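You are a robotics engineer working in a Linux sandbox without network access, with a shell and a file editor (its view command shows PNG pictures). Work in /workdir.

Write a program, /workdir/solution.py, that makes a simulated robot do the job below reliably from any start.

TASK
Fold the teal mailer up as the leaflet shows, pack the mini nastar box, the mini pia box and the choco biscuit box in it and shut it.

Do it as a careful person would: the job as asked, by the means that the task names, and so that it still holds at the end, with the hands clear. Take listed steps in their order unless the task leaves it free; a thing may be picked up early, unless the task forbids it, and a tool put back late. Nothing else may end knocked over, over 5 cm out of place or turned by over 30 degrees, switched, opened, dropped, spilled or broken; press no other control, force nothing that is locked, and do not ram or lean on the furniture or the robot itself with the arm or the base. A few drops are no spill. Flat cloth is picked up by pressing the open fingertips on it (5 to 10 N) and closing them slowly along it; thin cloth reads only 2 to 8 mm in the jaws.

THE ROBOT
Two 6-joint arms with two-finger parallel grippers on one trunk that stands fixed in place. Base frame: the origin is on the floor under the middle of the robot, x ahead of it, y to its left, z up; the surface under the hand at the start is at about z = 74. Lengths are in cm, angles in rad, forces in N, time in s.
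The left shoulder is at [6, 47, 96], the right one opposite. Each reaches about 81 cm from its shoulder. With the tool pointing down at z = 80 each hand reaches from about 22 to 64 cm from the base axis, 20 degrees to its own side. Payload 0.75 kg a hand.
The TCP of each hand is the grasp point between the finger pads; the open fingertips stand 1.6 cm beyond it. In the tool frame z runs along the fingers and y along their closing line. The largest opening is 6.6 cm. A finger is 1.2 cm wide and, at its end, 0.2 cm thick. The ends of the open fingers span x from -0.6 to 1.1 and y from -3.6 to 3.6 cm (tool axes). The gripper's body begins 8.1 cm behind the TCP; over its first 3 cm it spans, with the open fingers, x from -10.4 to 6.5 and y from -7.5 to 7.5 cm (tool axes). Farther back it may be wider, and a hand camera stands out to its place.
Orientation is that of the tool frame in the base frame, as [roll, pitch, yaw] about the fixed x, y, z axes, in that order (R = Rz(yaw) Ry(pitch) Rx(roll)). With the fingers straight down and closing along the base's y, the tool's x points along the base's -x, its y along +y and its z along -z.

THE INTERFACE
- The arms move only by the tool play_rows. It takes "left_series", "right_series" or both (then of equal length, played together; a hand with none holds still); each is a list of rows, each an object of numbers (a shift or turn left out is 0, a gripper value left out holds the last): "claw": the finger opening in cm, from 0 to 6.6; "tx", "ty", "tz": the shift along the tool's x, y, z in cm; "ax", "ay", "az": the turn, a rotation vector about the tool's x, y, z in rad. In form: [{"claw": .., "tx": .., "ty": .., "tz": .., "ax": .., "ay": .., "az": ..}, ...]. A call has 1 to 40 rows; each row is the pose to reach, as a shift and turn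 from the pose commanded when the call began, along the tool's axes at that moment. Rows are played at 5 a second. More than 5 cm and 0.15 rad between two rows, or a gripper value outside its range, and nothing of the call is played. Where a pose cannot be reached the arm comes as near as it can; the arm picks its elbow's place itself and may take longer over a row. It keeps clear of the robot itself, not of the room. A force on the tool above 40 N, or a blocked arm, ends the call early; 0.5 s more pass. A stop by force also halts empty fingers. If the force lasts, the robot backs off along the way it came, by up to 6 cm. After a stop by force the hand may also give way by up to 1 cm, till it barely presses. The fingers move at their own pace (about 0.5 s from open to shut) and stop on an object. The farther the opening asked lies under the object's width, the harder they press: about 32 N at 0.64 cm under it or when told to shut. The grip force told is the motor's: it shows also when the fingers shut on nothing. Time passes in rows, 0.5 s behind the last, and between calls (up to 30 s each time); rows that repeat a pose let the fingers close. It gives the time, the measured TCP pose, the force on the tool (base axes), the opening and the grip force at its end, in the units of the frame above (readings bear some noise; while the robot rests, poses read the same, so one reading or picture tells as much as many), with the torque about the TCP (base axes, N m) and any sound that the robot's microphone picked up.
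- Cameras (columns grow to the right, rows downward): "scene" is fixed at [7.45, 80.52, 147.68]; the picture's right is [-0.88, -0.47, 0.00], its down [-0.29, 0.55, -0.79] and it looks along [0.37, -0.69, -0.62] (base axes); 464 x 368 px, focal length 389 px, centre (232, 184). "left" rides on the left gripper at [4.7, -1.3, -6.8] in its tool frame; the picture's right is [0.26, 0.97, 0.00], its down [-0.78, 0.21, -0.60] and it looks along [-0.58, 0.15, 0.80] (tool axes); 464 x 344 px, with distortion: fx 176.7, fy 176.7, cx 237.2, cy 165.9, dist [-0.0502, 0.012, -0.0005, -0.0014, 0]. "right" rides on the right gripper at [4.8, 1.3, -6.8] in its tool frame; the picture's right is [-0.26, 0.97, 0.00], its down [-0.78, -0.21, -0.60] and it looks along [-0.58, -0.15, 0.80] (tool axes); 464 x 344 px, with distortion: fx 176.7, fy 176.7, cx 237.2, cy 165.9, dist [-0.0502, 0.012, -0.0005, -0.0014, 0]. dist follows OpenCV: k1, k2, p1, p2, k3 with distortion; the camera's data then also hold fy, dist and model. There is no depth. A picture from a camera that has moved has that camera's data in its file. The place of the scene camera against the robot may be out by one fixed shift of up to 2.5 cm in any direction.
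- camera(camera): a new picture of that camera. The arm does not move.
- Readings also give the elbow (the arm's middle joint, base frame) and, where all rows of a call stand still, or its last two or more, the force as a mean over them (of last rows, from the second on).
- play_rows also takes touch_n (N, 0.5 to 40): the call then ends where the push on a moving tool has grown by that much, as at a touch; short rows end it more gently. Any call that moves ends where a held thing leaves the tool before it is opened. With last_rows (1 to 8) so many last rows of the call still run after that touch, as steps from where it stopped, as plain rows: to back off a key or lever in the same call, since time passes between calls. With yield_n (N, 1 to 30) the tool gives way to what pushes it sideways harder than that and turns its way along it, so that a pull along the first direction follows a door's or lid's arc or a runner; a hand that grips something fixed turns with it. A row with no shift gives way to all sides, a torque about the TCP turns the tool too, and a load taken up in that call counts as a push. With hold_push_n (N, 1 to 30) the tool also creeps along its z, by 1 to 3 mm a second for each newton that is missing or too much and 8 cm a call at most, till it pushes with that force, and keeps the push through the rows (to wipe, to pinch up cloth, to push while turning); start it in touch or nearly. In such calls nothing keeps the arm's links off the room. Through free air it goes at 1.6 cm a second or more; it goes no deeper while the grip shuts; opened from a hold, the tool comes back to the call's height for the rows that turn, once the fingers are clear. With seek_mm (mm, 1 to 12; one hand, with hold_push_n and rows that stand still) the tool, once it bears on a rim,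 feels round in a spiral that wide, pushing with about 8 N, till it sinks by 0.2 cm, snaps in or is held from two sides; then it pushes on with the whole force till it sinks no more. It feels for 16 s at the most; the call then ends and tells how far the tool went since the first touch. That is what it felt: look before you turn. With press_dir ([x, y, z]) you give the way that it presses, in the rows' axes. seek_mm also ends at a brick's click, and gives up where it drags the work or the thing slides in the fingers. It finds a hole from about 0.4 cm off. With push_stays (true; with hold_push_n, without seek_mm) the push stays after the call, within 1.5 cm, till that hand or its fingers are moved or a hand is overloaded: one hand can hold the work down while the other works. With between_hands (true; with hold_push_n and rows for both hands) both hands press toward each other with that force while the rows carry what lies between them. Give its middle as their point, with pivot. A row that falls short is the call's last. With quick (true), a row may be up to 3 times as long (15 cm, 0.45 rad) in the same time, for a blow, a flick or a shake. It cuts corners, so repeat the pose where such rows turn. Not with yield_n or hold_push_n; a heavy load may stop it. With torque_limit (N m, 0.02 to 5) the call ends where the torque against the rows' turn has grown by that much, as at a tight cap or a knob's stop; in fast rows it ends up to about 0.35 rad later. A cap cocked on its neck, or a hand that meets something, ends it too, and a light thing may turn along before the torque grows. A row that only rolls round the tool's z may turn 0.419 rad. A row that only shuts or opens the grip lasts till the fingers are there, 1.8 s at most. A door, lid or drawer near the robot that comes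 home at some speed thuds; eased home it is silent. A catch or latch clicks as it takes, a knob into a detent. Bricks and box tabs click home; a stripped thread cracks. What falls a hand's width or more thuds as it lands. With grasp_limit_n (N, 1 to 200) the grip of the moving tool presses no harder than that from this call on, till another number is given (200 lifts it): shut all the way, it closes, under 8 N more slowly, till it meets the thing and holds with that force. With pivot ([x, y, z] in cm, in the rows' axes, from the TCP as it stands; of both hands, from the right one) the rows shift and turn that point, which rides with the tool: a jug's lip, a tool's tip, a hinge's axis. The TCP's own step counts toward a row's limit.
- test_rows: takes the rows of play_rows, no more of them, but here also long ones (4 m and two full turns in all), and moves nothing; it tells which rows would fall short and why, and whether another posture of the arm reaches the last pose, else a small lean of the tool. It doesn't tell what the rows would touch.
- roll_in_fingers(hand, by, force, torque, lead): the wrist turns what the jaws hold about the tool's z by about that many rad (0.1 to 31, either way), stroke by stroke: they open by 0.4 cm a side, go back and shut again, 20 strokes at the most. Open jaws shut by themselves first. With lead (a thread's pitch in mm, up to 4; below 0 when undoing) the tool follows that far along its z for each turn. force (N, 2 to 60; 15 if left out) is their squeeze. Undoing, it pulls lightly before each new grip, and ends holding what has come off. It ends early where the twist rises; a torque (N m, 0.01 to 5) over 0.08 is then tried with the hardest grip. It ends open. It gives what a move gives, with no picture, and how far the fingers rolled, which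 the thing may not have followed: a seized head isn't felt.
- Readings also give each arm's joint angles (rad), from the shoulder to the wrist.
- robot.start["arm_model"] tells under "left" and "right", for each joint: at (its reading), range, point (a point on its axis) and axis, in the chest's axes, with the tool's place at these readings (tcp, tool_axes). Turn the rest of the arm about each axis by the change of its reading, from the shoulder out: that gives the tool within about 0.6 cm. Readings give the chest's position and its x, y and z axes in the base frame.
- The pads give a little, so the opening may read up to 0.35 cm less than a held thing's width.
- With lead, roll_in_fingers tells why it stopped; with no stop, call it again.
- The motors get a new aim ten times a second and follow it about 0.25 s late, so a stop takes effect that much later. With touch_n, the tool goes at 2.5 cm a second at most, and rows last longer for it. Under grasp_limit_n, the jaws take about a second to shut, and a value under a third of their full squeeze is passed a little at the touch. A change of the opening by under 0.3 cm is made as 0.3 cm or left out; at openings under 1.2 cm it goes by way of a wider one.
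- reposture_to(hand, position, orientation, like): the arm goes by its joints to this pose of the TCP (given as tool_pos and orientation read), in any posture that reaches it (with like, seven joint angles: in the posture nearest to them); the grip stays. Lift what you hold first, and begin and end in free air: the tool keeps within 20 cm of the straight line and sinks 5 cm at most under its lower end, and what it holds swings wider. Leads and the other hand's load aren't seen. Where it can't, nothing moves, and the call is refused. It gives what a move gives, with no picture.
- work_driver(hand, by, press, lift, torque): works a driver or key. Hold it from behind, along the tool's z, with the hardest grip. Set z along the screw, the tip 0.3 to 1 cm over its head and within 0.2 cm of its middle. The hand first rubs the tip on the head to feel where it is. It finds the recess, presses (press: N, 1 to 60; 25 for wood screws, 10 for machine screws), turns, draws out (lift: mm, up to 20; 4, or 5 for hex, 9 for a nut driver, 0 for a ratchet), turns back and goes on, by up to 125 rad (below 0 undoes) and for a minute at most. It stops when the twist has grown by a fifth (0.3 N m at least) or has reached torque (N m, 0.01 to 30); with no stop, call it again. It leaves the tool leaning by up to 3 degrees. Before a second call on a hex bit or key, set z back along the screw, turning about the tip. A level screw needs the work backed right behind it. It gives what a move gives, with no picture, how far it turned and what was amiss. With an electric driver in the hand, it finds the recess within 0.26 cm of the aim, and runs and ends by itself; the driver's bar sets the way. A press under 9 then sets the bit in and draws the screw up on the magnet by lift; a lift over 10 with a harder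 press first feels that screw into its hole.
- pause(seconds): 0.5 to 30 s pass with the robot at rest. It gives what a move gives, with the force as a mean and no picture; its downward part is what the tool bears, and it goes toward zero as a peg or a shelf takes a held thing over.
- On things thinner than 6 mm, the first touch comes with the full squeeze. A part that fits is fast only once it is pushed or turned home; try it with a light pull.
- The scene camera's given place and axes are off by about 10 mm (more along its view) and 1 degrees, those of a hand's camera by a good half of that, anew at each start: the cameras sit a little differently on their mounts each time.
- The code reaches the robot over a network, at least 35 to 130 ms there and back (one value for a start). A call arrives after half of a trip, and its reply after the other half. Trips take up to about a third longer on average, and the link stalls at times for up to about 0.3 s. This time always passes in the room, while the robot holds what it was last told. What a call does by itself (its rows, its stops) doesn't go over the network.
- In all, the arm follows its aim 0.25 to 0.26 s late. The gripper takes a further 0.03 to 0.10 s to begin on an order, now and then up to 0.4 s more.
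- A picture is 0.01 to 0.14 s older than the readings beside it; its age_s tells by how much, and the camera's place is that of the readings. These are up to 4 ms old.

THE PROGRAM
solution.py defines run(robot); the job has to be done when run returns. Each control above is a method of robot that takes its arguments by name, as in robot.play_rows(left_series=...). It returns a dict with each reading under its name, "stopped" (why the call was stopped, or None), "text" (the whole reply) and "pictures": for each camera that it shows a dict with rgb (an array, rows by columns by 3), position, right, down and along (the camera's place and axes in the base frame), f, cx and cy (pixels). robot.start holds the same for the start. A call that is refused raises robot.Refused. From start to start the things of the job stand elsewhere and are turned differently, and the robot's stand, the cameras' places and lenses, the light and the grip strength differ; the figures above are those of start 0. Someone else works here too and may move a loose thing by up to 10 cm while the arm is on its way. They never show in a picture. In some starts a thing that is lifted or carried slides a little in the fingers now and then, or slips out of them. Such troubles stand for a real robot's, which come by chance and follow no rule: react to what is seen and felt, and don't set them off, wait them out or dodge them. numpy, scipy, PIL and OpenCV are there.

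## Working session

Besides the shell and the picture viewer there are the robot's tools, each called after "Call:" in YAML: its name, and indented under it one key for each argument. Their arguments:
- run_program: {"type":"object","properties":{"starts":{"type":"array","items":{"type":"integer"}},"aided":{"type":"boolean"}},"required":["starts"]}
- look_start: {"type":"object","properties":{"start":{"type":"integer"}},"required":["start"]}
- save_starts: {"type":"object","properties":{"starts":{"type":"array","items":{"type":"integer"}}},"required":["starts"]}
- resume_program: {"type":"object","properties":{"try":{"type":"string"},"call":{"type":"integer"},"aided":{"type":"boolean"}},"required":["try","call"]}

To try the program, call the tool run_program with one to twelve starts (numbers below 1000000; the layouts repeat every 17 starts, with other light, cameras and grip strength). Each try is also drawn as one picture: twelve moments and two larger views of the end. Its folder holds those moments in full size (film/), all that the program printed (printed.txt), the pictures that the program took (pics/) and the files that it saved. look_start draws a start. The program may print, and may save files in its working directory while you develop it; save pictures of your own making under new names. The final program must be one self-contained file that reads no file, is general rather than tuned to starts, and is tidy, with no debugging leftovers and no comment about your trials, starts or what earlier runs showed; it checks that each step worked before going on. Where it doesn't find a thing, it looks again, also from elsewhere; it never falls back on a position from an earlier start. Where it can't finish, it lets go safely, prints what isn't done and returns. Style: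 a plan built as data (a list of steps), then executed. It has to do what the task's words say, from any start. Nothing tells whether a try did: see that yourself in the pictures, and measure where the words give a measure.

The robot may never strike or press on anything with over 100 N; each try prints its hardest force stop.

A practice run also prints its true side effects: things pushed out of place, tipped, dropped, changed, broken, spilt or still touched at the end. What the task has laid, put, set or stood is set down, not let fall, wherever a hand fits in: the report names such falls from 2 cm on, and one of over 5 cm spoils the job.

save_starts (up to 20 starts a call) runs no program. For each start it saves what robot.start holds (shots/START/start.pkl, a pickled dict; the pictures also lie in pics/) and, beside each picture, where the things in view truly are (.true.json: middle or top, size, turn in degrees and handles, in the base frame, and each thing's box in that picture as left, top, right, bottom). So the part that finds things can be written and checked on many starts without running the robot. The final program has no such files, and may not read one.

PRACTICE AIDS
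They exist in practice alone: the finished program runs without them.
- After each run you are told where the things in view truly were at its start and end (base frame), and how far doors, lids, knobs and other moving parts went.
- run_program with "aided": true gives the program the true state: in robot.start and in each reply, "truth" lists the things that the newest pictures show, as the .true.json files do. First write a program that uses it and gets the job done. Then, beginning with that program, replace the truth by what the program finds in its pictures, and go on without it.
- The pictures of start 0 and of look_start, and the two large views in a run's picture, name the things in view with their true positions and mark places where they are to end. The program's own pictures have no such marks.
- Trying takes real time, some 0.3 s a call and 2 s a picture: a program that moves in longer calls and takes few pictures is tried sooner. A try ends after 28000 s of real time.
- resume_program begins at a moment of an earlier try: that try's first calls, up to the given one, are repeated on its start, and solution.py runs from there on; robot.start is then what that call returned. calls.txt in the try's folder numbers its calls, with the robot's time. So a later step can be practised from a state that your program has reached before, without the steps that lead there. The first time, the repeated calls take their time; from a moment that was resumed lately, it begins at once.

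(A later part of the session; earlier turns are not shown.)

Call:
run_program:
  starts: [8,11,0,12]
  aided: true

```text
start 8: the program crashed; ended at 1182 s after 534 calls; force stops 0; side effects: post box left roll is still touched; picture: runs/049_start8/film.png
truly, at the start (base frame, cm): teal mailer middle [41.4, -25.1, 74.1], turned 18.0 degrees; mini nastar box middle [47.4, 26.8, 74.8], turned -14.0 degrees; teal mailer inside top [41.3, -24.7, 74.3], turned 18.0 degrees; mini pia box middle [35.8, -47.8, 74.8], turned -49.0 degrees; choco biscuit box middle [65.7, -31.0, 74.8], turned -67.0 degrees; teal mailer tuck flap middle [33.7, -1.3, 74.1], turned to -0.0 degrees (shut 90.0, open 0.0); teal mailer lid middle [36.1, -9.0, 74.1], turned to -0.0 degrees (shut 90.0, open 0.0); teal mailer left lid wing middle [26.3, -12.3, 74.1], turned to 0.0 degrees (shut 90.0, open 0.0); teal mailer right lid wing middle [46.0, -5.9, 74.1], turned to 0.0 degrees (shut 90.0, open 0.0); teal mailer left outer wall middle [29.5, -28.9, 74.1], turned to -0.0 degrees (shut 90.0, open 0.0); teal mailer left front ear middle [33.9, -36.3, 74.1], turned to -0.0 degrees (shut 90.0, open 0.0); teal mailer left wall top middle [25.7, -30.2, 74.1], turned to -0.0 degrees (shut 90.0, open 0.0); teal mailer back wall middle [38.7, -16.9, 74.1], turned to -0.0 degrees (shut 90.0, open 0.0); teal mailer left inner wall middle [22.0, -31.4, 74.1], turned to -0.0 degrees (shut 90.0, open 0.0); teal mailer front wall middle [44.0, -33.2, 74.1], turned to -0.0 degrees (shut 90.0, open 0.0); teal mailer left back ear middle [28.7, -20.4, 74.1], turned to 0.0 degrees (shut 90.0, open 0.0)
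truly, at the end (base frame, cm): teal mailer middle [39.5, -0.7, 74.2], turned -76.0 degrees; mini nastar box middle [39.6, -0.9, 75.2], turned 104.0 degrees; mini pia box middle [39.6, -1.2, 76.8], turned -78.0 degrees; choco biscuit box middle [39.7, -0.4, 78.4], turned -77.0 degrees; teal mailer left wall top middle [37.4, 7.6, 81.4], turned to 95.1 degrees (shut 90.0, open 0.0); teal mailer left outer wall middle [37.4, 7.9, 77.8], turned to 89.6 degrees (shut 90.0, open 0.0); teal mailer left inner wall middle [37.5, 7.2, 77.8], turned to 84.3 degrees (shut 90.0, open 0.0); teal mailer left lid wing middle [44.0, 11.1, 85.4], turned to -1.5 degrees (shut 90.0, open 0.0); teal mailer front wall middle [34.7, -1.9, 77.8], turned to 89.5 degrees (shut 90.0, open 0.0); teal mailer back wall middle [44.2, 0.4, 77.9], turned to 90.8 degrees (shut 90.0, open 0.0); teal mailer lid middle [46.4, 1.0, 85.6], turned to -31.3 degrees (shut 90.0, open 0.0); teal mailer tuck flap middle [46.3, 1.1, 91.8], turned to 81.1 degrees (shut 90.0, open 0.0); teal mailer right wall top middle [41.5, -9.0, 81.5], turned to 94.7 degrees (shut 90.0, open 0.0); teal mailer right inner wall middle [41.4, -8.6, 77.9], turned to 84.7 degrees (shut 90.0, open 0.0); teal mailer right outer wall middle [41.5, -9.3, 77.9], turned to 89.7 degrees (shut 90.0, open 0.0); teal mailer right back ear middle [44.1, -8.3, 77.7], turned to 89.4 degrees (shut 90.0, open 0.0)
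truly, parts that move: teal mailer tuck flap turns from 90 (shut) to 0 (open) degrees: -0 at the start, -0 to 138.1 on the way, 81.1 at the end; teal mailer lid turns from 90 (shut) to 0 (open) degrees: -0 at the start, -70.3 to 1.5 on the way, -31.3 at the end; teal mailer left lid wing turns from 90 (shut) to 0 (open) degrees: 0 at the start, -1.8 to 2.9 on the way, -1.5 at the end; teal mailer right lid wing turns from 90 (shut) to 0 (open) degrees: 0 at the start, -20.5 to 107.1 on the way, 56.6 at the end; teal mailer left outer wall turns from 90 (shut) to 0 (open) degrees: -0 at the start, -0 to 90.4 on the way, 89.6 at the end; teal mailer left front ear turns from 90 (shut) to 0 (open) degrees: -0 at the start, -27.8 to 161.8 on the way, 89.4 at the end; teal mailer left wall top turns from 90 (shut) to 0 (open) degrees: -0 at the start, -0.4 to 95.3 on the way, 95.1 at the end; teal mailer back wall turns from 90 (shut) to 0 (open) degrees: -0 at the start, -0 to 96.8 on the way, 90.8 at the end
Traceback (most recent call last):
  File "solution.py", line 1722, in run
    job.work_through(steps)
    ~~~~~~~~~~~~~~~~^^^^^^^
  File "solution.py", line 1710, in work_through
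    if steps[index].hand and not self.lies_square(3) and all(map(self.drag_spots, HANDS)):
                                                         ~~~^^^^^^^^^^^^^^^^^^^^^^^^^^^^^
  File "solution.py", line 1280, in drag_spots
    return [(SIDE[hand] * 8.3, -1.2, WALL_H + 0.5)] * (self.box.angles['lid'] < 5)
           ~~~~~~~~~~~~~~~~~~~~~~~~~~~~~~~~~~~~~~~~~^~~~~~~~~~~~~~~~~~~~~~~~~~~~~~
TypeError: can't multiply sequence by non-int of type 'numpy.bool'

start 11: the program ran to its end; ended at 1014 s after 472 calls; force stops 0; side effects: post box front is still touched; post box left roll is still touched; picture: runs/049_start11/film.png
truly, at the start (base frame, cm): teal mailer middle [34.3, -12.2, 74.1], turned -89.0 degrees; mini nastar box middle [23.0, 33.0, 74.8], turned 139.0 degrees; teal mailer inside top [34.7, -12.2, 74.3], turned -89.0 degrees; mini pia box middle [38.1, -44.8, 74.8], turned -52.0 degrees; choco biscuit box middle [47.6, -32.3, 74.8], turned 16.0 degrees; teal mailer left outer wall middle [34.2, 0.3, 74.1], turned to -0.0 degrees (shut 90.0, open 0.0); teal mailer left wall top middle [34.1, 4.3, 74.1], turned to 0.0 degrees (shut 90.0, open 0.0); teal mailer left back ear middle [42.6, -1.4, 74.1], turned to 0.0 degrees (shut 90.0, open 0.0); teal mailer left inner wall middle [34.1, 8.2, 74.1], turned to 0.0 degrees (shut 90.0, open 0.0); teal mailer left front ear middle [25.8, -1.7, 74.1], turned to -0.0 degrees (shut 90.0, open 0.0); teal mailer back wall middle [42.9, -12.1, 74.1], turned to -0.0 degrees (shut 90.0, open 0.0); teal mailer front wall middle [25.8, -12.3, 74.1], turned to -0.0 degrees (shut 90.0, open 0.0); teal mailer left lid wing middle [51.0, -1.6, 74.1], turned to 0.0 degrees (shut 90.0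, open 0.0); teal mailer right inner wall middle [34.6, -32.6, 74.1], turned to 0.0 degrees (shut 90.0, open 0.0); teal mailer right wall top middle [34.5, -28.7, 74.1], turned to 0.0 degrees (shut 90.0, open 0.0); teal mailer lid middle [51.3, -12.0, 74.1], turned to -0.0 degrees (shut 90.0, open 0.0)
truly, at the end (base frame, cm): teal mailer middle [37.3, -6.7, 74.1], turned -96.0 degrees; mini nastar box middle [23.0, 33.0, 74.8], turned 139.0 degrees; teal mailer inside top [37.7, -6.7, 74.3], turned -96.0 degrees; mini pia box middle [38.1, -44.8, 74.8], turned -52.0 degrees; choco biscuit box middle [55.8, -36.6, 74.8], turned 0.0 degrees; teal mailer front wall middle [32.5, -6.2, 77.8], turned to 89.9 degrees (shut 90.0, open 0.0); teal mailer left wall top middle [38.2, 1.8, 81.4], turned to 94.2 degrees (shut 90.0, open 0.0); teal mailer left inner wall middle [38.1, 1.4, 77.8], turned to 85.2 degrees (shut 90.0, open 0.0); teal mailer left outer wall middle [38.2, 2.1, 77.8], turned to 89.6 degrees (shut 90.0, open 0.0); teal mailer left back ear middle [41.0, 1.5, 77.7], turned to 89.4 degrees (shut 90.0, open 0.0); teal mailer back wall middle [42.3, -7.2, 77.8], turned to 88.8 degrees (shut 90.0, open 0.0); teal mailer right front ear middle [33.8, -14.7, 77.6], turned to 94.4 degrees (shut 90.0, open 0.0); teal mailer right inner wall middle [35.5, -25.5, 77.0], turned to 51.5 degrees (shut 90.0, open 0.0); teal mailer lid middle [45.4, -7.5, 85.1], turned to -39.0 degrees (shut 90.0, open 0.0); teal mailer left lid wing middle [46.3, 2.8, 85.0], turned to 1.0 degrees (shut 90.0, open 0.0); teal mailer right back ear middle [39.3, -15.3, 77.7], turned to 93.5 degrees (shut 90.0, open 0.0)
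truly, parts that move: teal mailer left outer wall turns from 90 (shut) to 0 (open) degrees: -0 at the start, -0 to 90.2 on the way, 89.6 at the end; teal mailer left wall top turns from 90 (shut) to 0 (open) degrees: 0 at the start, 0 to 94.8 on the way, 94.2 at the end; teal mailer left back ear turns from 90 (shut) to 0 (open) degrees: 0 at the start, -75.1 to 160.9 on the way, 89.4 at the end; teal mailer left inner wall turns from 90 (shut) to 0 (open) degrees: 0 at the start, 0 to 109.6 on the way, 85.2 at the end; teal mailer left front ear turns from 90 (shut) to 0 (open) degrees: -0 at the start, -29.7 to 159.8 on the way, 89.4 at the end; teal mailer back wall turns from 90 (shut) to 0 (open) degrees: -0 at the start, -0 to 99.2 on the way, 88.8 at the end; teal mailer front wall turns from 90 (shut) to 0 (open) degrees: -0 at the start, -0 to 149 on the way, 89.9 at the end; teal mailer left lid wing turns from 90 (shut) to 0 (open) degrees: 0 at the start, 0 to 3.8 on the way, 1 at the end
Could not roll the right side wall over the ears: it did not work in 6 tries. Not done: roll the right side wall over the ears; pack the mini nastar box; pack the mini pia box; pack the choco biscuit box; fold the tuck flap; fold the right wing in; fold the left wing in; shut the lid

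start 0: the program ran to its end; ended at 1389 s after 657 calls; force stops 0; side effects: none; picture: runs/049_start0/film.png
truly, at the start (base frame, cm): teal mailer middle [29.2, -5.7, 74.1], turned -84.0 degrees; mini nastar box middle [46.1, 26.9, 74.8], turned -18.0 degrees; teal mailer inside top [29.6, -5.6, 74.3], turned -84.0 degrees; mini pia box middle [57.4, -21.1, 74.8], turned -151.0 degrees; choco biscuit box middle [48.9, -38.7, 74.8], turned 165.0 degrees; teal mailer left back ear middle [36.5, 5.8, 74.1], turned to 0.0 degrees (shut 90.0, open 0.0); teal mailer left outer wall middle [28.0, 6.8, 74.1], turned to -0.0 degrees (shut 90.0, open 0.0); teal mailer left wall top middle [27.6, 10.7, 74.1], turned to 0.0 degrees (shut 90.0, open 0.0); teal mailer left inner wall middle [27.2, 14.6, 74.1], turned to 0.0 degrees (shut 90.0, open 0.0); teal mailer left lid wing middle [44.9, 6.3, 74.1], turned to 0.0 degrees (shut 90.0, open 0.0); teal mailer right inner wall middle [31.2, -25.9, 74.1], turned to 0.0 degrees (shut 90.0, open 0.0); teal mailer back wall middle [37.7, -4.8, 74.1], turned to -0.0 degrees (shut 90.0, open 0.0); teal mailer left front ear middle [19.8, 4.1, 74.1], turned to -0.0 degrees (shut 90.0, open 0.0); teal mailer right wall top middle [30.8, -22.1, 74.1], turned to 0.0 degrees (shut 90.0, open 0.0); teal mailer lid middle [46.1, -4.0, 74.1], turned to -0.0 degrees (shut 90.0, open 0.0); teal mailer right back ear middle [38.6, -15.4, 74.1], turned to 0.0 degrees (shut 90.0, open 0.0)
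truly, at the end (base frame, cm): teal mailer middle [37.4, -1.5, 74.2], turned -85.0 degrees; mini pia box middle [37.5, -1.6, 76.7], turned 95.0 degrees; choco biscuit box middle [37.6, -1.4, 78.3], turned -85.0 degrees; teal mailer right lid wing middle [38.7, -8.8, 84.9], turned to 96.5 degrees (shut 90.0, open 0.0); teal mailer right wall top middle [38.1, -10.0, 81.4], turned to 94.8 degrees (shut 90.0, open 0.0); teal mailer left lid wing middle [37.5, 6.0, 84.9], turned to 94.1 degrees (shut 90.0, open 0.0); teal mailer left wall top middle [36.7, 7.0, 81.4], turned to 94.8 degrees (shut 90.0, open 0.0); teal mailer right outer wall middle [38.1, -10.3, 77.8], turned to 89.6 degrees (shut 90.0, open 0.0); teal mailer right inner wall middle [38.1, -9.6, 77.8], turned to 84.6 degrees (shut 90.0, open 0.0); teal mailer left outer wall middle [36.7, 7.3, 77.8], turned to 89.6 degrees (shut 90.0, open 0.0); teal mailer left inner wall middle [36.8, 6.6, 77.8], turned to 84.6 degrees (shut 90.0, open 0.0); teal mailer tuck flap middle [35.8, -1.7, 89.7], turned to 81.2 degrees (shut 90.0, open 0.0); teal mailer lid middle [40.6, -1.3, 85.9], turned to 19.0 degrees (shut 90.0, open 0.0); teal mailer front wall middle [32.5, -1.9, 77.8], turned to 89.5 degrees (shut 90.0, open 0.0); teal mailer back wall middle [42.2, -1.1, 77.8], turned to 90.8 degrees (shut 90.0, open 0.0); leaflet middle [72.3, 35.6, 87.3], turned -96.0 degrees
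truly, parts that move: teal mailer left back ear turns from 90 (shut) to 0 (open) degrees: 0 at the start, -72.9 to 162 on the way, 89.4 at the end; teal mailer left outer wall turns from 90 (shut) to 0 (open) degrees: -0 at the start, -0.1 to 90.4 on the way, 89.6 at the end; teal mailer left wall top turns from 90 (shut) to 0 (open) degrees: 0 at the start, -0.4 to 95.2 on the way, 94.8 at the end; teal mailer left inner wall turns from 90 (shut) to 0 (open) degrees: 0 at the start, 0 to 110 on the way, 84.6 at the end; teal mailer left lid wing turns from 90 (shut) to 0 (open) degrees: 0 at the start, 0 to 160.1 on the way, 94.1 at the end; teal mailer right inner wall turns from 90 (shut) to 0 (open) degrees: 0 at the start, 0 to 109 on the way, 84.6 at the end; teal mailer back wall turns from 90 (shut) to 0 (open) degrees: -0 at the start, -0 to 98.6 on the way, 90.8 at the end; teal mailer left front ear turns from 90 (shut) to 0 (open) degrees: -0 at the start, -30.9 to 161.6 on the way, 89.4 at the end
In the move tuck, the right hand cannot reach [39. -2. 92.].
In the move tuck, the right hand cannot reach [39. -2. 92.].
In the move tuck, the right hand cannot reach [39. -2. 92.].
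In the move tuck, the right hand cannot reach [39. -1. 92.].
In the move tuck, the right hand cannot reach [39. -1. 92.].
In the move tuck, the right hand cannot reach [39. -1. 92.].
Could not shut the lid: it did not work in 6 tries. Not done: shut the lid

start 12: the program crashed; ended at 1191 s after 568 calls; force stops 1, the hardest at 40 N; side effects: none; picture: runs/049_start12/film.png
truly, at the start (base frame, cm): teal mailer middle [25.3, -4.9, 74.1], turned -96.0 degrees; mini nastar box middle [22.8, 33.2, 74.8], turned 78.0 degrees; teal mailer inside top [25.7, -4.9, 74.3], turned -96.0 degrees; mini pia box middle [33.4, -32.1, 74.8], turned 169.0 degrees; choco biscuit box middle [50.4, -26.5, 74.8], turned -123.0 degrees; teal mailer right lid wing middle [40.9, -17.0, 74.1], turned to 0.0 degrees (shut 90.0, open 0.0); teal mailer right back ear middle [32.5, -16.4, 74.1], turned to 0.0 degrees (shut 90.0, open 0.0); teal mailer left back ear middle [34.9, 4.8, 74.1], turned to 0.0 degrees (shut 90.0, open 0.0); teal mailer right inner wall middle [23.1, -25.1, 74.1], turned to 0.0 degrees (shut 90.0, open 0.0); teal mailer right wall top middle [23.5, -21.2, 74.1], turned to 0.0 degrees (shut 90.0, open 0.0); teal mailer left outer wall middle [26.7, 7.6, 74.1], turned to -0.0 degrees (shut 90.0, open 0.0); teal mailer left lid wing middle [43.2, 3.6, 74.1], turned to 0.0 degrees (shut 90.0, open 0.0); teal mailer left wall top middle [27.2, 11.5, 74.1], turned to 0.0 degrees (shut 90.0, open 0.0); teal mailer right outer wall middle [23.9, -17.3, 74.1], turned to -0.0 degrees (shut 90.0, open 0.0); teal mailer left inner wall middle [27.6, 15.4, 74.1], turned to 0.0 degrees (shut 90.0, open 0.0); teal mailer back wall middle [33.9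, -5.8, 74.1], turned to -0.0 degrees (shut 90.0, open 0.0)
truly, at the end (base frame, cm): teal mailer middle [36.6, -1.5, 74.2], turned -82.0 degrees; teal mailer inside top [37.0, -1.4, 74.3], turned -82.0 degrees; mini pia box middle [36.3, -2.1, 76.5], turned 98.0 degrees; choco biscuit box middle [36.4, -1.6, 78.1], turned -81.0 degrees; teal mailer left lid wing middle [41.0, 9.6, 85.9], turned to 11.6 degrees (shut 90.0, open 0.0); teal mailer left wall top middle [35.3, 6.9, 81.4], turned to 94.8 degrees (shut 90.0, open 0.0); teal mailer right wall top middle [37.8, -9.9, 81.4], turned to 94.8 degrees (shut 90.0, open 0.0); teal mailer right lid wing middle [41.6, -8.2, 86.7], turned to 97.7 degrees (shut 90.0, open 0.0); teal mailer left outer wall middle [35.3, 7.3, 77.8], turned to 89.6 degrees (shut 90.0, open 0.0); teal mailer right outer wall middle [37.8, -10.3, 77.8], turned to 89.6 degrees (shut 90.0, open 0.0); teal mailer right front ear middle [35.1, -10.3, 77.7], turned to 89.4 degrees (shut 90.0, open 0.0); teal mailer left inner wall middle [35.4, 6.5, 77.8], turned to 84.6 degrees (shut 90.0, open 0.0); teal mailer right inner wall middle [37.7, -9.6, 77.8], turned to 84.6 degrees (shut 90.0, open 0.0); teal mailer right back ear middle [40.5, -9.5, 77.6], turned to 89.4 degrees (shut 90.0, open 0.0); teal mailer tuck flap middle [41.9, -0.7, 91.9], turned to 81.6 degrees (shut 90.0, open 0.0); teal mailer lid middle [43.0, -0.6, 85.9], turned to -22.2 degrees (shut 90.0, open 0.0)
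truly, parts that move: teal mailer right lid wing turns from 90 (shut) to 0 (open) degrees: 0 at the start, -23.8 to 166.7 on the way, 97.7 at the end; teal mailer right back ear turns from 90 (shut) to 0 (open) degrees: 0 at the start, -74.7 to 162.1 on the way, 89.4 at the end; teal mailer left back ear turns from 90 (shut) to 0 (open) degrees: 0 at the start, -74.7 to 161.7 on the way, 89.4 at the end; teal mailer right inner wall turns from 90 (shut) to 0 (open) degrees: 0 at the start, 0 to 107.5 on the way, 84.6 at the end; teal mailer right wall top turns from 90 (shut) to 0 (open) degrees: 0 at the start, 0 to 99 on the way, 94.8 at the end; teal mailer left outer wall turns from 90 (shut) to 0 (open) degrees: -0 at the start, -0.1 to 90.3 on the way, 89.6 at the end; teal mailer left lid wing turns from 90 (shut) to 0 (open) degrees: 0 at the start, 0 to 29.4 on the way, 11.6 at the end; teal mailer left wall top turns from 90 (shut) to 0 (open) degrees: 0 at the start, -0.1 to 95.1 on the way, 94.8 at the end
In the move clear_away, a hand was stopped.
Traceback (most recent call last):
  File "solution.py", line 1722, in run
    job.work_through(steps)
    ~~~~~~~~~~~~~~~~^^^^^^^
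  File "solution.py", line 1711, in work_through
    self.attempt(DRAG)
    ~~~~~~~~~~~~^^^^^^
  File "solution.py", line 1684, in attempt
    getattr(self, move)(*values)
    ~~~~~~~~~~~~~~~~~~~^^^^^^^^^
  File "solution.py", line 1302, in drag
    pair = max(product(*map(options, HANDS)), key=merit, default=None)
               ~~~~~~~^^^^^^^^^^^^^^^^^^^^^^
  File "solution.py", line 1292, in options
    for spot in self.drag_spots(hand):
                ~~~~~~~~~~~~~~~^^^^^^
  File "solution.py", line 1280, in drag_spots
    return [(SIDE[hand] * 8.3, -1.2, WALL_H + 0.5)] * (self.box.angles['lid'] < 5)
           ~~~~~~~~~~~~~~~~~~~~~~~~~~~~~~~~~~~~~~~~~^~~~~~~~~~~~~~~~~~~~~~~~~~~~~~
TypeError: can't multiply sequence by non-int of type 'numpy.bool'
```

```bash
cd /workdir; ls; wc -l src/*; cat dev/build.sh; cat src/core.py
```

```text
bak
dev
geo.py
leaf.png
m.png
pics
r.png
rect.py
runs
shots
solution.py
src
start0
   98 src/bench.py
  299 src/core.py
  363 src/fold.py
  258 src/handle.py
  188 src/job.py
  102 src/model.py
   58 src/plan.py
  169 src/track.py
  191 src/vision.py
 1726 total
#!/bin/bash
# build.sh "<RESUME>" "<UNTIL>" "<more settings>"
cd /workdir
{ echo "import sys; sys.path.insert(0,'/workdir/dev'); import dev, types"; cat src/{core,model,vision,track,bench,fold,handle,plan,job}.py; echo "dev.RESUME=${1:-None}; dev.UNTIL=${2:-None}; ${3:-pass}"; echo "dev.M=types.SimpleNamespace(**globals())"; } > solution.py
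import re
from collections import Counter, namedtuple
from itertools import islice, product

import numpy as np
import cv2
from scipy.linalg import block_diag
from scipy.ndimage import map_coordinates
from scipy.optimize import minimize
from scipy.spatial.transform import Rotation

HANDS = ('left', 'right')
SIDE = {'left': -1, 'right': 1}
OTHER = {'left': 'right', 'right': 'left'}
UP = np.array([0, 0, 1.0])
OPEN = 6.6
TIP = np.array([0.38, 0, 1.62])                      # middle of the fingertips, tool frame
JOINTS = [0, 1, 3, 4, 5, 6]
STIFFNESS = np.array([75, 250, 227, 78, 100, 10.4])  # N m / rad
LAG = np.array([4.5, 11, 8, 3, 3.5, 7]) * 1e-3       # rad by which friction holds a joint back
STAND = np.array([17.6, 84.3])                       # the robot's base board reaches that far ahead and up
HULL = np.array([(x, s * y, z) for s in (-1, 1) for x, y, z in (  # outer corners of the open gripper, from its tips
    (-2.9, 6, -6), (2.4, 6, -6), (-2.2, 6.2, -9), (1.8, 6.2, -9), (0, 7.6, -9.9), (6.1, 2.4, -8.2), (-10.9, 2.1, -10.8))])


class Trouble(Exception):
    """A step did not work out."""


def sind(a):
    return np.sin(np.radians(a))


def cosd(a):
    return np.cos(np.radians(a))


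def unit(v):
    v = np.asarray(v, float)
    return v / np.linalg.norm(v)


def rot(v):
    return cv2.Rodrigues(np.asarray(v, float))[0]


def rotvec(R):
    return Rotation.from_matrix(R).as_rotvec()


def wrap(a, period=360):
    return (a + period / 2) % period - period / 2


def span(a, b, step):
    """Values from a (left out) to b in even steps."""
    return np.linspace(a, b, int(np.ceil(abs(b - a) / step)) + 1)[1:]


class Aim:
    """Where the middle of the fingertips is to be, how the tool lies, its opening and the force it exerts."""

    def __init__(self, p, R, claw, push=(0, 0, 0)):
        self.p, self.R, self.claw, self.push = np.array(p, float), R, claw, np.array(push, float)

    def but(self, shift=0.0, back=0.0, claw=None, push=None):
        return Aim(self.p + shift - back * self.R[:, 2], self.R, self.claw if claw is None else claw,
                   self.push if push is None else push)

    def towards(self, other, f):
        return Aim(self.p + f * (other.p - self.p), self.R @ rot(f * rotvec(self.R.T @ other.R)),
                   self.claw + f * (other.claw - self.claw), self.push + f * (other.push - self.push))


class Arm:
    """Kinematics of one arm, with the offsets between its read and its true joint angles."""

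    def __init__(self, model, chest):
        self.at = np.array(model['at'])[JOINTS]
        self.low, self.high = np.array(model['range'])[JOINTS].T + [[0.03], [-0.03]]
        self.points = np.array(model['point'])[JOINTS] + chest
        self.axes = [unit(model['axis'][j]) for j in JOINTS]
        self.tcp = np.array(model['tcp']) + chest
        self.tool = Rotation.from_matrix(np.array(model['tool_axes']).T).as_matrix()
        self.offsets = np.zeros(6)
        self.lag = np.zeros(6)
        self.sag = np.zeros(6)
        self.q = self.q_aim = self.q_sent = self.aim = self.width = None

    def chain(self, q):
        R, t, axes, points = np.eye(3), np.zeros(3), [], []
        for axis, point, angle in zip(self.axes, self.points, q - self.at):
            axes.append(R @ axis)
            points.append(R @ point + t)
            turn = rot(axis * angle)
            t, R = t + R @ (point - turn @ point), R @ turn
        return R @ self.tcp + t, R @ self.tool, np.array(axes), np.array(points)

    def tip(self, q):
        p, R, axes, points = self.chain(q + self.offsets)
        return p + R @ TIP, R, axes, points

    def solve(self, aim, q):
        """Joint angles near q that reach the aim, or None."""
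        for _ in range(60):
            p, R, axes, points = self.tip(q)
            error = np.r_[aim.p - p, 20 * rotvec(aim.R @ R.T)]
            if np.abs(error).max() < 0.004:
                return q
            J = np.vstack([np.cross(axes, p - points).T, 20 * axes.T])
            step = np.linalg.solve(J.T @ J + 0.05 * np.eye(6), J.T @ error)
            q = np.clip(q + step / max(1, np.abs(step).max() / 0.3), self.low, self.high)
        return None

    def posture(self, aim):
        """Joint angles for the aim with the elbow up and the wrist bent down, or None."""
        x, y, _ = aim.p - 21.7 * aim.R[:, 2] - self.points[1]
        for roll in (0, -1.6, 1.6, -2.8, 2.8):
            q = self.solve(aim, np.array([np.arctan2(y, x) * self.axes[0][2], 0.4, 1.3, 0, 1.2, roll]))
            if q is not None and q[4] > 0.15 and q[2] > 0.3 and abs(q[3]) < 2.75:
                return q
        return None

    def track(self, aims, last, q, step=None):
        """Rows of (joint angles, aim) along straight lines from last through the aims, step cm or one aim a row."""
        rows = []
        for aim in aims:
            count = max(1, np.linalg.norm(aim.p - last.p) / step, np.linalg.norm(aim.push - last.push) / 3,
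                        np.linalg.norm(rotvec(last.R.T @ aim.R)) / 0.11) if step else 1
            for f in span(0, 1, 1 / count + 1e-9):
                between = last.towards(aim, f)
                between.angles = getattr(aim, 'angles', None)  #DEV
                q = self.solve(between, q)
                if q is None:
                    raise Trouble(f'a hand cannot reach {between.p.round()}')
                rows.append((q, between))
            last = aim
        return rows

    def can(self, first, *aims, margin=0.0):
        """Whether the hand gets through these aims with its elbow bent and clear of the base board."""
        q = self.posture(first)
        try:
            rows = q is not None and [(q, first)] + self.track(aims, first, q, 4)
        except Trouble:
            return False
        return rows and all(q[2] > 0.45 and not ((aim.p + HULL @ aim.R.T)[:, ::2] < STAND + margin).all(axis=1).any()
                            for q, aim in rows)

    def command(self, q, push):
        """Joint angles to send so that the soft joints come to q and exert the push."""
        self.lag = np.clip(self.lag + 3 * (q - self.q_aim), -LAG, LAG)
        self.q_aim = q
        p, _, axes, points = self.tip(q)
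        return q + self.lag + self.sag + np.cross(axes, p - points) @ push / 100 / STIFFNESS

    def parts(self, sent):
        """How many rows the way from the last command to this one takes."""
        (p1, R1), (p2, R2) = self.chain(self.q_sent)[:2], self.chain(sent)[:2]
        return int(max(np.linalg.norm(p2 - p1) / 4.4, np.linalg.norm(rotvec(R1.T @ R2)) / 0.135)) + 1

    def send(self, origin, sent, aim, parts):
        """The rows that lead on to the command sent, in a call that begins at the command origin."""
        (p0, R0), rows = self.chain(origin)[:2], []
        for k in range(1, parts + 1):
            p, R = self.chain(self.q_sent + (sent - self.q_sent) * k / parts)[:2]
            values = np.r_[R0.T @ (p - p0), rotvec(R0.T @ R), np.clip(aim.claw, 0, OPEN)]
            rows.append(dict(zip(('tx', 'ty', 'tz', 'ax', 'ay', 'az', 'claw'), map(float, values))))
        self.q_sent, self.aim = sent, aim
        return rows

    def calibrate(self, offsets):
        self.offsets = offsets
        self.aim = Aim(*self.tip(self.q_aim)[:2], self.aim.claw, self.aim.push)

    def settle(self):
        """Take the measured pose as the commanded one."""
        self.q_aim = self.q_sent = self.q
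        self.lag, self.sag = np.zeros(6), np.zeros(6)
        self.aim = Aim(*self.tip(self.q)[:2], self.aim.claw if self.aim else self.width)


class Rig:
    """Moves the two arms."""

    def __init__(self, robot):
        self.robot = robot
        self.loaded = False
        self.clicks = 0
        start = robot.start
        start = dev.start(robot)  #DEV
        self.arms = {h: Arm(start['arm_model'][h], start['chest position']) for h in HANDS}
        self.note(start)
        for arm in self.arms.values():
            arm.settle()

    def note(self, reply):
        self.reply = reply
        self.clicks += 'click' in reply.get('text', '')
        for hand, arm in self.arms.items():
            arm.q = np.array(reply[hand + '_joint angles'])[JOINTS]
            arm.width = reply[hand + '_gripper_width']

    def play(self, tracks, **options):
        """Play, for one hand or both, lists of (joint angles, aim). Returns False if a load was lost on the way."""
        arms = [self.arms[hand] for hand in tracks]
        for hand in tracks: dev.check(self, hand, tracks[hand])  #DEV
        rows = list(zip(*[[(arm.command(q, aim.push), aim) for q, aim in track] for arm, track in zip(arms, tracks.values())]))
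        while rows:
            series, used, origins = {hand + '_series': [] for hand in tracks}, [], [arm.q_sent for arm in arms]
            for index, row in enumerate(rows):
                parts = max(arm.parts(sent) for arm, (sent, _) in zip(arms, row))
                if len(used) + parts > 40:
                    break
                used += [index + 1] * parts
                for arm, origin, (sent, aim), lines in zip(arms, origins, row, series.values()):
                    lines += arm.send(origin, sent, aim, parts)
            dev.before(self)  #DEV
            self.note(self.robot.play_rows(**series, **options))
            for hand in tracks: dev.moved(self, hand)  #DEV
            stop = self.reply['stopped']
            if stop and 'held thing left' in stop and not self.loaded:
                for hand, arm in self.arms.items():
                    arm.q_sent = arm.q
                    if hand not in tracks:
                        self.play({hand: [(arm.q_aim, arm.aim)]})
                row = re.search(r'row (\d+)', stop)
                rows = rows[used[min(int(row[1]), len(used)) - 1 if row else -1]:] or rows[-1:]
            elif stop or 'out of reach' in self.reply['text']:
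                for arm in self.arms.values() if stop else arms:
                    arm.settle()
                if stop and 'held thing left' in stop:
                    return False
                raise Trouble('a hand was stopped' if stop else 'a hand fell short')
            else:
                rows = rows[used[-1]:]
        return True

    def go(self, hand, *aims, step=1.0, rest=1, **options):
        """Move the fingertips along straight lines through the aims, step cm a row."""
        arm = self.arms[hand]
        track = arm.track(aims, arm.aim, arm.q_aim, step)
        return self.play({hand: track + track[-1:] * rest}, **options)

    def together(self, courses):
        """Move both hands in step, with one row for each of their aims."""
        self.play({hand: arm.track(courses[hand], arm.aim, arm.q_aim) for hand, arm in self.arms.items()})

    def swing(self, hand, aim):
        """Move through free air by the joints."""
        arm = self.arms[hand]
        goal = arm.posture(aim)
        if goal is None:
            raise Trouble(f'the {hand} hand cannot reach {aim.p.round()}')
        rows = max(np.abs(goal - arm.q_aim).max() / 0.12, np.linalg.norm(aim.p - arm.aim.p) / 3.5, 1)
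        self.play({hand: [(arm.q_aim + f * (goal - arm.q_aim), aim) for f in span(0, 1, 1 / rows)]})
        self.learn(hand)

    def learn(self, hand):
        """At rest in free air: note how far the joints hang off their command."""
        arm = self.arms[hand]
        arm.sag += 0.6 * (arm.q_aim - arm.q)

    def trim(self, hand, tolerance=0.15):
        """Shift the command until the soft arm has truly come to its aim."""
        arm = self.arms[hand]
        goal = arm.aim.p
        for _ in range(3):
            error = goal - arm.tip(arm.q)[0]
            if not tolerance < np.linalg.norm(error) < 2.5 or not self.go(hand, arm.aim.but(np.clip(0.8 * error, -1, 1))):
                break

    def dwell(self, hand):
        """Keep a fold at its aim for some seconds, while its crease gives."""
        arm = self.arms[hand]
        goal = arm.aim.p
        for _ in range(3):
            self.wait(0.8)
            self.go(hand, arm.aim.but(np.clip(0.7 * (goal - arm.tip(arm.q)[0]), -0.7, 0.7)))
        self.wait(2.5)
        dev.log('   dwell', dev.JOB.box.R.T @ (arm.tip(arm.q)[0] - goal))  #DEV

    def lift_force(self, hand):
        return self.reply.get(hand + '_mean force', self.reply[hand + '_force'])[2]

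    def touch_down(self, hand, depth, force=4.0):
        """Lower the hand in small steps until something holds it up. Returns the height of the fingertips."""
        arm, free = self.arms[hand], self.lift_force(hand)
        for _ in span(0, depth, 0.2):
            self.go(hand, arm.aim.but(-0.2 * UP))
            if self.lift_force(hand) > max(free, 2) + force:
                return arm.tip(arm.q)[0][2]
        raise Trouble(f'the {hand} hand met nothing')

    def grip(self, hand, claw, limit=200, rest=3):
        return self.go(hand, self.arms[hand].aim.but(claw=claw), rest=rest, grasp_limit_n=limit)

    def wait(self, seconds):
        self.note(self.robot.pause(seconds=seconds))
```

```bash
cd /workdir; cat src/model.py src/bench.py
```

```text
# The mailer. Its frame: u along the long side, v toward the lid, w up; fold angles in degrees.
TABLE = 74.0
CARD = 0.3
WALL_V, WALL_H, EAR_U, SIDE_U, LID_V, WING_U, FLAP_V = 4.9, 7.3, 8.48, 8.83, 12.19, 7.68, 21.66
TOP_U, INNER_U, END_U, WING_TIP = 16.12, 16.8, 23.92, (14.0, 17.6)


def mirrored(half):
    return half + [(-u, v) for u, v in half[::-1]]


def panel_table():
    """name: (parent, point on the hinge, hinge axis, outline in the flat blank)"""
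    table = {
        'base': (None, None, None, mirrored([(SIDE_U, -4.9), (SIDE_U, 4.9)])),
        'front': ('base', (0, -WALL_V), (-1, 0, 0), mirrored([(8.45, -4.9), (8.45, -12.2)])),
        'back': ('base', (0, WALL_V), (1, 0, 0), mirrored([(8.45, 4.9), (8.45, LID_V)])),
        'lid': ('back', (0, LID_V), (1, 0, 0), mirrored([(7.7, LID_V), (7.7, FLAP_V)])),
        'flap': ('lid', (0, FLAP_V), (1, 0, 0),
                 mirrored([(7.2, FLAP_V), (7.2, 26.3), (6.95, 27.3), (6.2, 28.08), (5.2, 28.35)])),
    }
    ear = [(8.45, 5.2), (12.5, 5.2), (12.86, 5.6), (12.86, 10.45), (10.3, 11.9), (8.45, 12.0)]
    wing = [(7.7, 12.45), (9.3, 12.8), (10.7, 13.5), (12.3, 14.7), (14.0, 16.5), (14.0, 18.7), (7.7, 21.03)]
    for hand, s in SIDE.items():
        for name, parent, u, outline in (
                ('front ear', 'front', EAR_U, [(u, -v) for u, v in ear]),
                ('back ear', 'back', EAR_U, ear),
                ('wing', 'lid', WING_U, wing),
                ('outer', 'base', SIDE_U, [(SIDE_U, -5), (TOP_U, -5), (TOP_U, 5), (SIDE_U, 5)]),
                ('top', hand + ' outer', TOP_U, [(TOP_U, -4.62), (INNER_U, -4.62), (INNER_U, 4.62), (TOP_U, 4.62)]),
                ('inner', hand + ' top', INNER_U, [(INNER_U, -4.62), (END_U, -4.33), (END_U, 4.33), (INNER_U, 4.62)])):
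            table[f'{hand} {name}'] = (parent, (s * u, 0), (0, -s, 0), [(s * a, b) for a, b in outline])
    return table


PANELS = panel_table()


def panel_pose(name, angles):
    """Rotation and shift that take a panel from the flat blank to its folded place."""
    parent, point, axis, _ = PANELS[name]
    if parent is None:
        return np.eye(3), np.zeros(3)
    R, t = panel_pose(parent, angles)
    turn, point = rot(np.radians(angles.get(name, 0)) * np.array(axis)), np.array([*point, CARD / 2])
    return R @ turn, t + R @ (point - turn @ point)


def folded(name, point, angles):
    R, t = panel_pose(name, angles)
    return np.asarray(point, float) @ R.T + t


def heading(azimuth, elevation):
    return np.array([cosd(elevation) * cosd(azimuth), cosd(elevation) * sind(azimuth), sind(elevation)])


class Mailer:
    """What is known of the mailer: its place and its fold angles."""

    def __init__(self, x, y, yaw, z=TABLE):
        self.pose = np.array([x, y, yaw], float)
        self.z = z
        self.angles = {name: 0.0 for name in PANELS if name != 'base'}

    @property
    def R(self):
        return rot(UP * np.radians(self.pose[2]))

    def world(self, point):
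        return np.asarray(point, float) @ self.R.T + [*self.pose[:2], self.z]

    def local(self, point):
        return (np.asarray(point, float) - [*self.pose[:2], self.z]) @ self.R

    def aim(self, tip, wrist, across, claw, lens, push=(0, 0, 0), centred=False):
        """An aim given in the mailer's frame.

        One fingertip (or with centred, the middle of both) is at tip, the wrist lies in the direction wrist,
        the other finger in the direction across, and the hand's camera is on the side lens."""
        z = -unit(wrist)
        y = unit(np.asarray(across, float) - z * (z @ across))
        middle = np.asarray(tip, float) + (0 if centred else claw / 2 * y)
        y = y * np.sign(np.cross(y, z) @ lens)
        return Aim(self.world(middle), self.R @ np.column_stack([np.cross(y, z), y, z]), claw, self.R @ push)

    def side_aim(self, hand, tip, azimuth, elevation, roll, claw, push=(0, 0, 0), centred=False):
        """An aim for a hand that comes from its own end of the mailer.

        The wrist lies at the elevation, swung toward the lid by the azimuth. Without roll the other finger is
        above the one at tip and the camera faces the front; roll turns the other finger toward the lid."""
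        flip = np.array([SIDE[hand], 1, 1])
        above, beside = heading(azimuth + 180, 90 - elevation), heading(azimuth + 90, 0)
        return self.aim(tip, flip * heading(azimuth, elevation), flip * (above * cosd(roll) + beside * sind(roll)),
                        claw, flip * (above * sind(roll) - beside * cosd(roll)), push, centred)


def lookup(table, key):
    """Interpolate in a table of key: values."""
    return [np.interp(key, list(table), column) for column in zip(*table.values())]


# The table and the goods. Colours are told by their hue against that of the table.
GOODS = {'mini nastar box': (11.0, 5.0), 'mini pia box': (10.5, 5.2), 'choco biscuit box': (10.0, 4.8)}
GOOD_HEIGHT = 1.6


def rectangle(length, width):
    return np.array([(-1, -1), (1, -1), (1, 1), (-1, 1)]) * [length / 2, width / 2]


def footprint(outlines, poses):
    """The cells of the map that the outlines cover at any of the poses."""
    cells = np.zeros(MAP_X.shape, np.uint8)
    for x, y, yaw in poses:
        R = rot(UP * np.radians(yaw))[:2, :2]
        for outline in outlines:
            corners = (np.array(outline) @ R.T + [x - MAP_X[0, 0], y - MAP_Y[0, 0]]) / CELL
            cv2.fillConvexPoly(cells, np.int32(16 * corners[:, ::-1]), 1, shift=4)
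    return cells > 0


def grown(cells, margin):
    return cv2.distanceTransform(np.uint8(~cells), cv2.DIST_L2, 3) * CELL <= margin


def hues(view):
    return np.log((view.rgb[..., [0, 2]] + 8) / (view.rgb[..., 1:2] + 8))


class Bench:
    """Finds the goods and the free part of the table."""

    def __init__(self, views, box):
        self.box = box
        samples = {view.hand: [] for view in views}
        for view in views:
            _, _, pixels, normals, _ = view.expected_edges(Shape(box))
            column, row = np.int32(np.clip(pixels + 5 * normals, 0, view.size - 1)).T
            samples[view.hand] += list(hues(view)[row, column][view.rgb[row, column, 0] > 70])
        every = sum(samples.values(), [])
        self.table_hue = {hand: np.median(found if len(found) > 30 else every, axis=0) for hand, found in samples.items()}
        kinds = [self.sort(view) for view in views]
        bare = sum(v.top_down(k['table'] | k['card'], box.z) for v, k in zip(views, kinds))
        seen = sum(v.top_down(~k['robot'], box.z) for v, k in zip(views, kinds))
        self.places = {name: self.find(name, views) for name in GOODS}
        taken = (bare < 0.45 * seen) & (seen > 0.5) & ~grown(self.goods(), 2.5)
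        taken = cv2.morphologyEx(np.uint8(taken), cv2.MORPH_OPEN, np.ones((3, 3)))
        self.fixtures = cv2.morphologyEx(taken, cv2.MORPH_CLOSE, np.ones((13, 13))) > 0
        self.unseen = seen < 0.5

    def goods(self, but=None):
        """The cells that the goods cover."""
        cells = np.zeros(MAP_X.shape, bool)
        for name, place in self.places.items():
            if place is not None and name != but:
                cells |= footprint([rectangle(*GOODS[name])], [place])
        return cells

    def sort(self, view):
        """Masks of what the pixels show."""
        hue = hues(view)
        red, blue = (hue - self.table_hue[view.hand]).transpose(2, 0, 1)
        robot = (view.rgb.max(axis=2) < 85) & (np.abs(hue).max(axis=2) < 0.13) & (red < -0.02)
        table = np.hypot(np.where(red < 0, 0.6 * red, red), blue) < 0.05
        nastar, pia, choco = GOODS
        return {'robot': robot, 'table': table, 'card': view.teal > 0.12,
                nastar: (blue < -0.2) & (red < 0.15), pia: (red > 0.1) & (blue > 0.15),
                choco: (red > 0.02) & (red < 0.4) & (np.abs(blue) < 0.12) & ~table}

    def find(self, name, views, height=0.0, near=None, radius=15):
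        """The place (x, y, yaw) of a good that lies at this height over the table, or None."""
        kinds, outline, z = [self.sort(view) for view in views], rectangle(*GOODS[name]), self.box.z + height
        bare = [k['table'] | k['card'] for k in kinds]
        evidence = sum(v.top_down(k[name] - 0.5 * b, z + GOOD_HEIGHT) for v, k, b in zip(views, kinds, bare))
        evidence /= np.maximum(1, sum(v.top_down(~k['robot'], z + GOOD_HEIGHT) for v, k in zip(views, kinds)))
        if near is not None:
            evidence[np.hypot(MAP_X - near[0], MAP_Y - near[1]) > radius + 6] = 0
        area, *place = best_place(evidence, [outline], range(0, 180, 6), 7)
        if area < 7:
            return None
        corners = np.array([(u, v, w) for u, v in outline for w in (0, GOOD_HEIGHT)])
        middle = np.array([*place[:2], z])
        weights = [(v, np.where(b, -1, np.where(k[name], 1, 0.7 * ~k['robot'])))
                   for v, k, b in zip(views, kinds, bare) if v.within(v.project(middle)) and (middle - v.p) @ v.R[:, 2] > 8]

        def silhouette(view, pose):
            hull = cv2.convexHull(np.int32(16 * view.project(Mailer(*pose, z).world(corners)).clip(-2e3, 2e3)))
            return cv2.fillConvexPoly(np.zeros(view.card.shape, np.uint8), hull, 1, shift=4), cv2.contourArea(hull) / 256

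        def misfit(pose):
            return -sum(weight[silhouette(view, pose)[0] > 0].sum() for view, weight in weights)

        simplex = np.array(place) + np.vstack([np.zeros(3), np.diag([0.7, 0.7, 6])])
        best = minimize(misfit, place, method='Nelder-Mead', options={'initial_simplex': simplex, 'xatol': 0.05, 'fatol': 5})
        fills = [weight[mask > 0].sum() / full for view, weight in weights for mask, full in [silhouette(view, best.x)]]
        self.fill = max(fills, default=0)  #DEV
        return best.x if max(fills, default=0) > 0.6 else None
```

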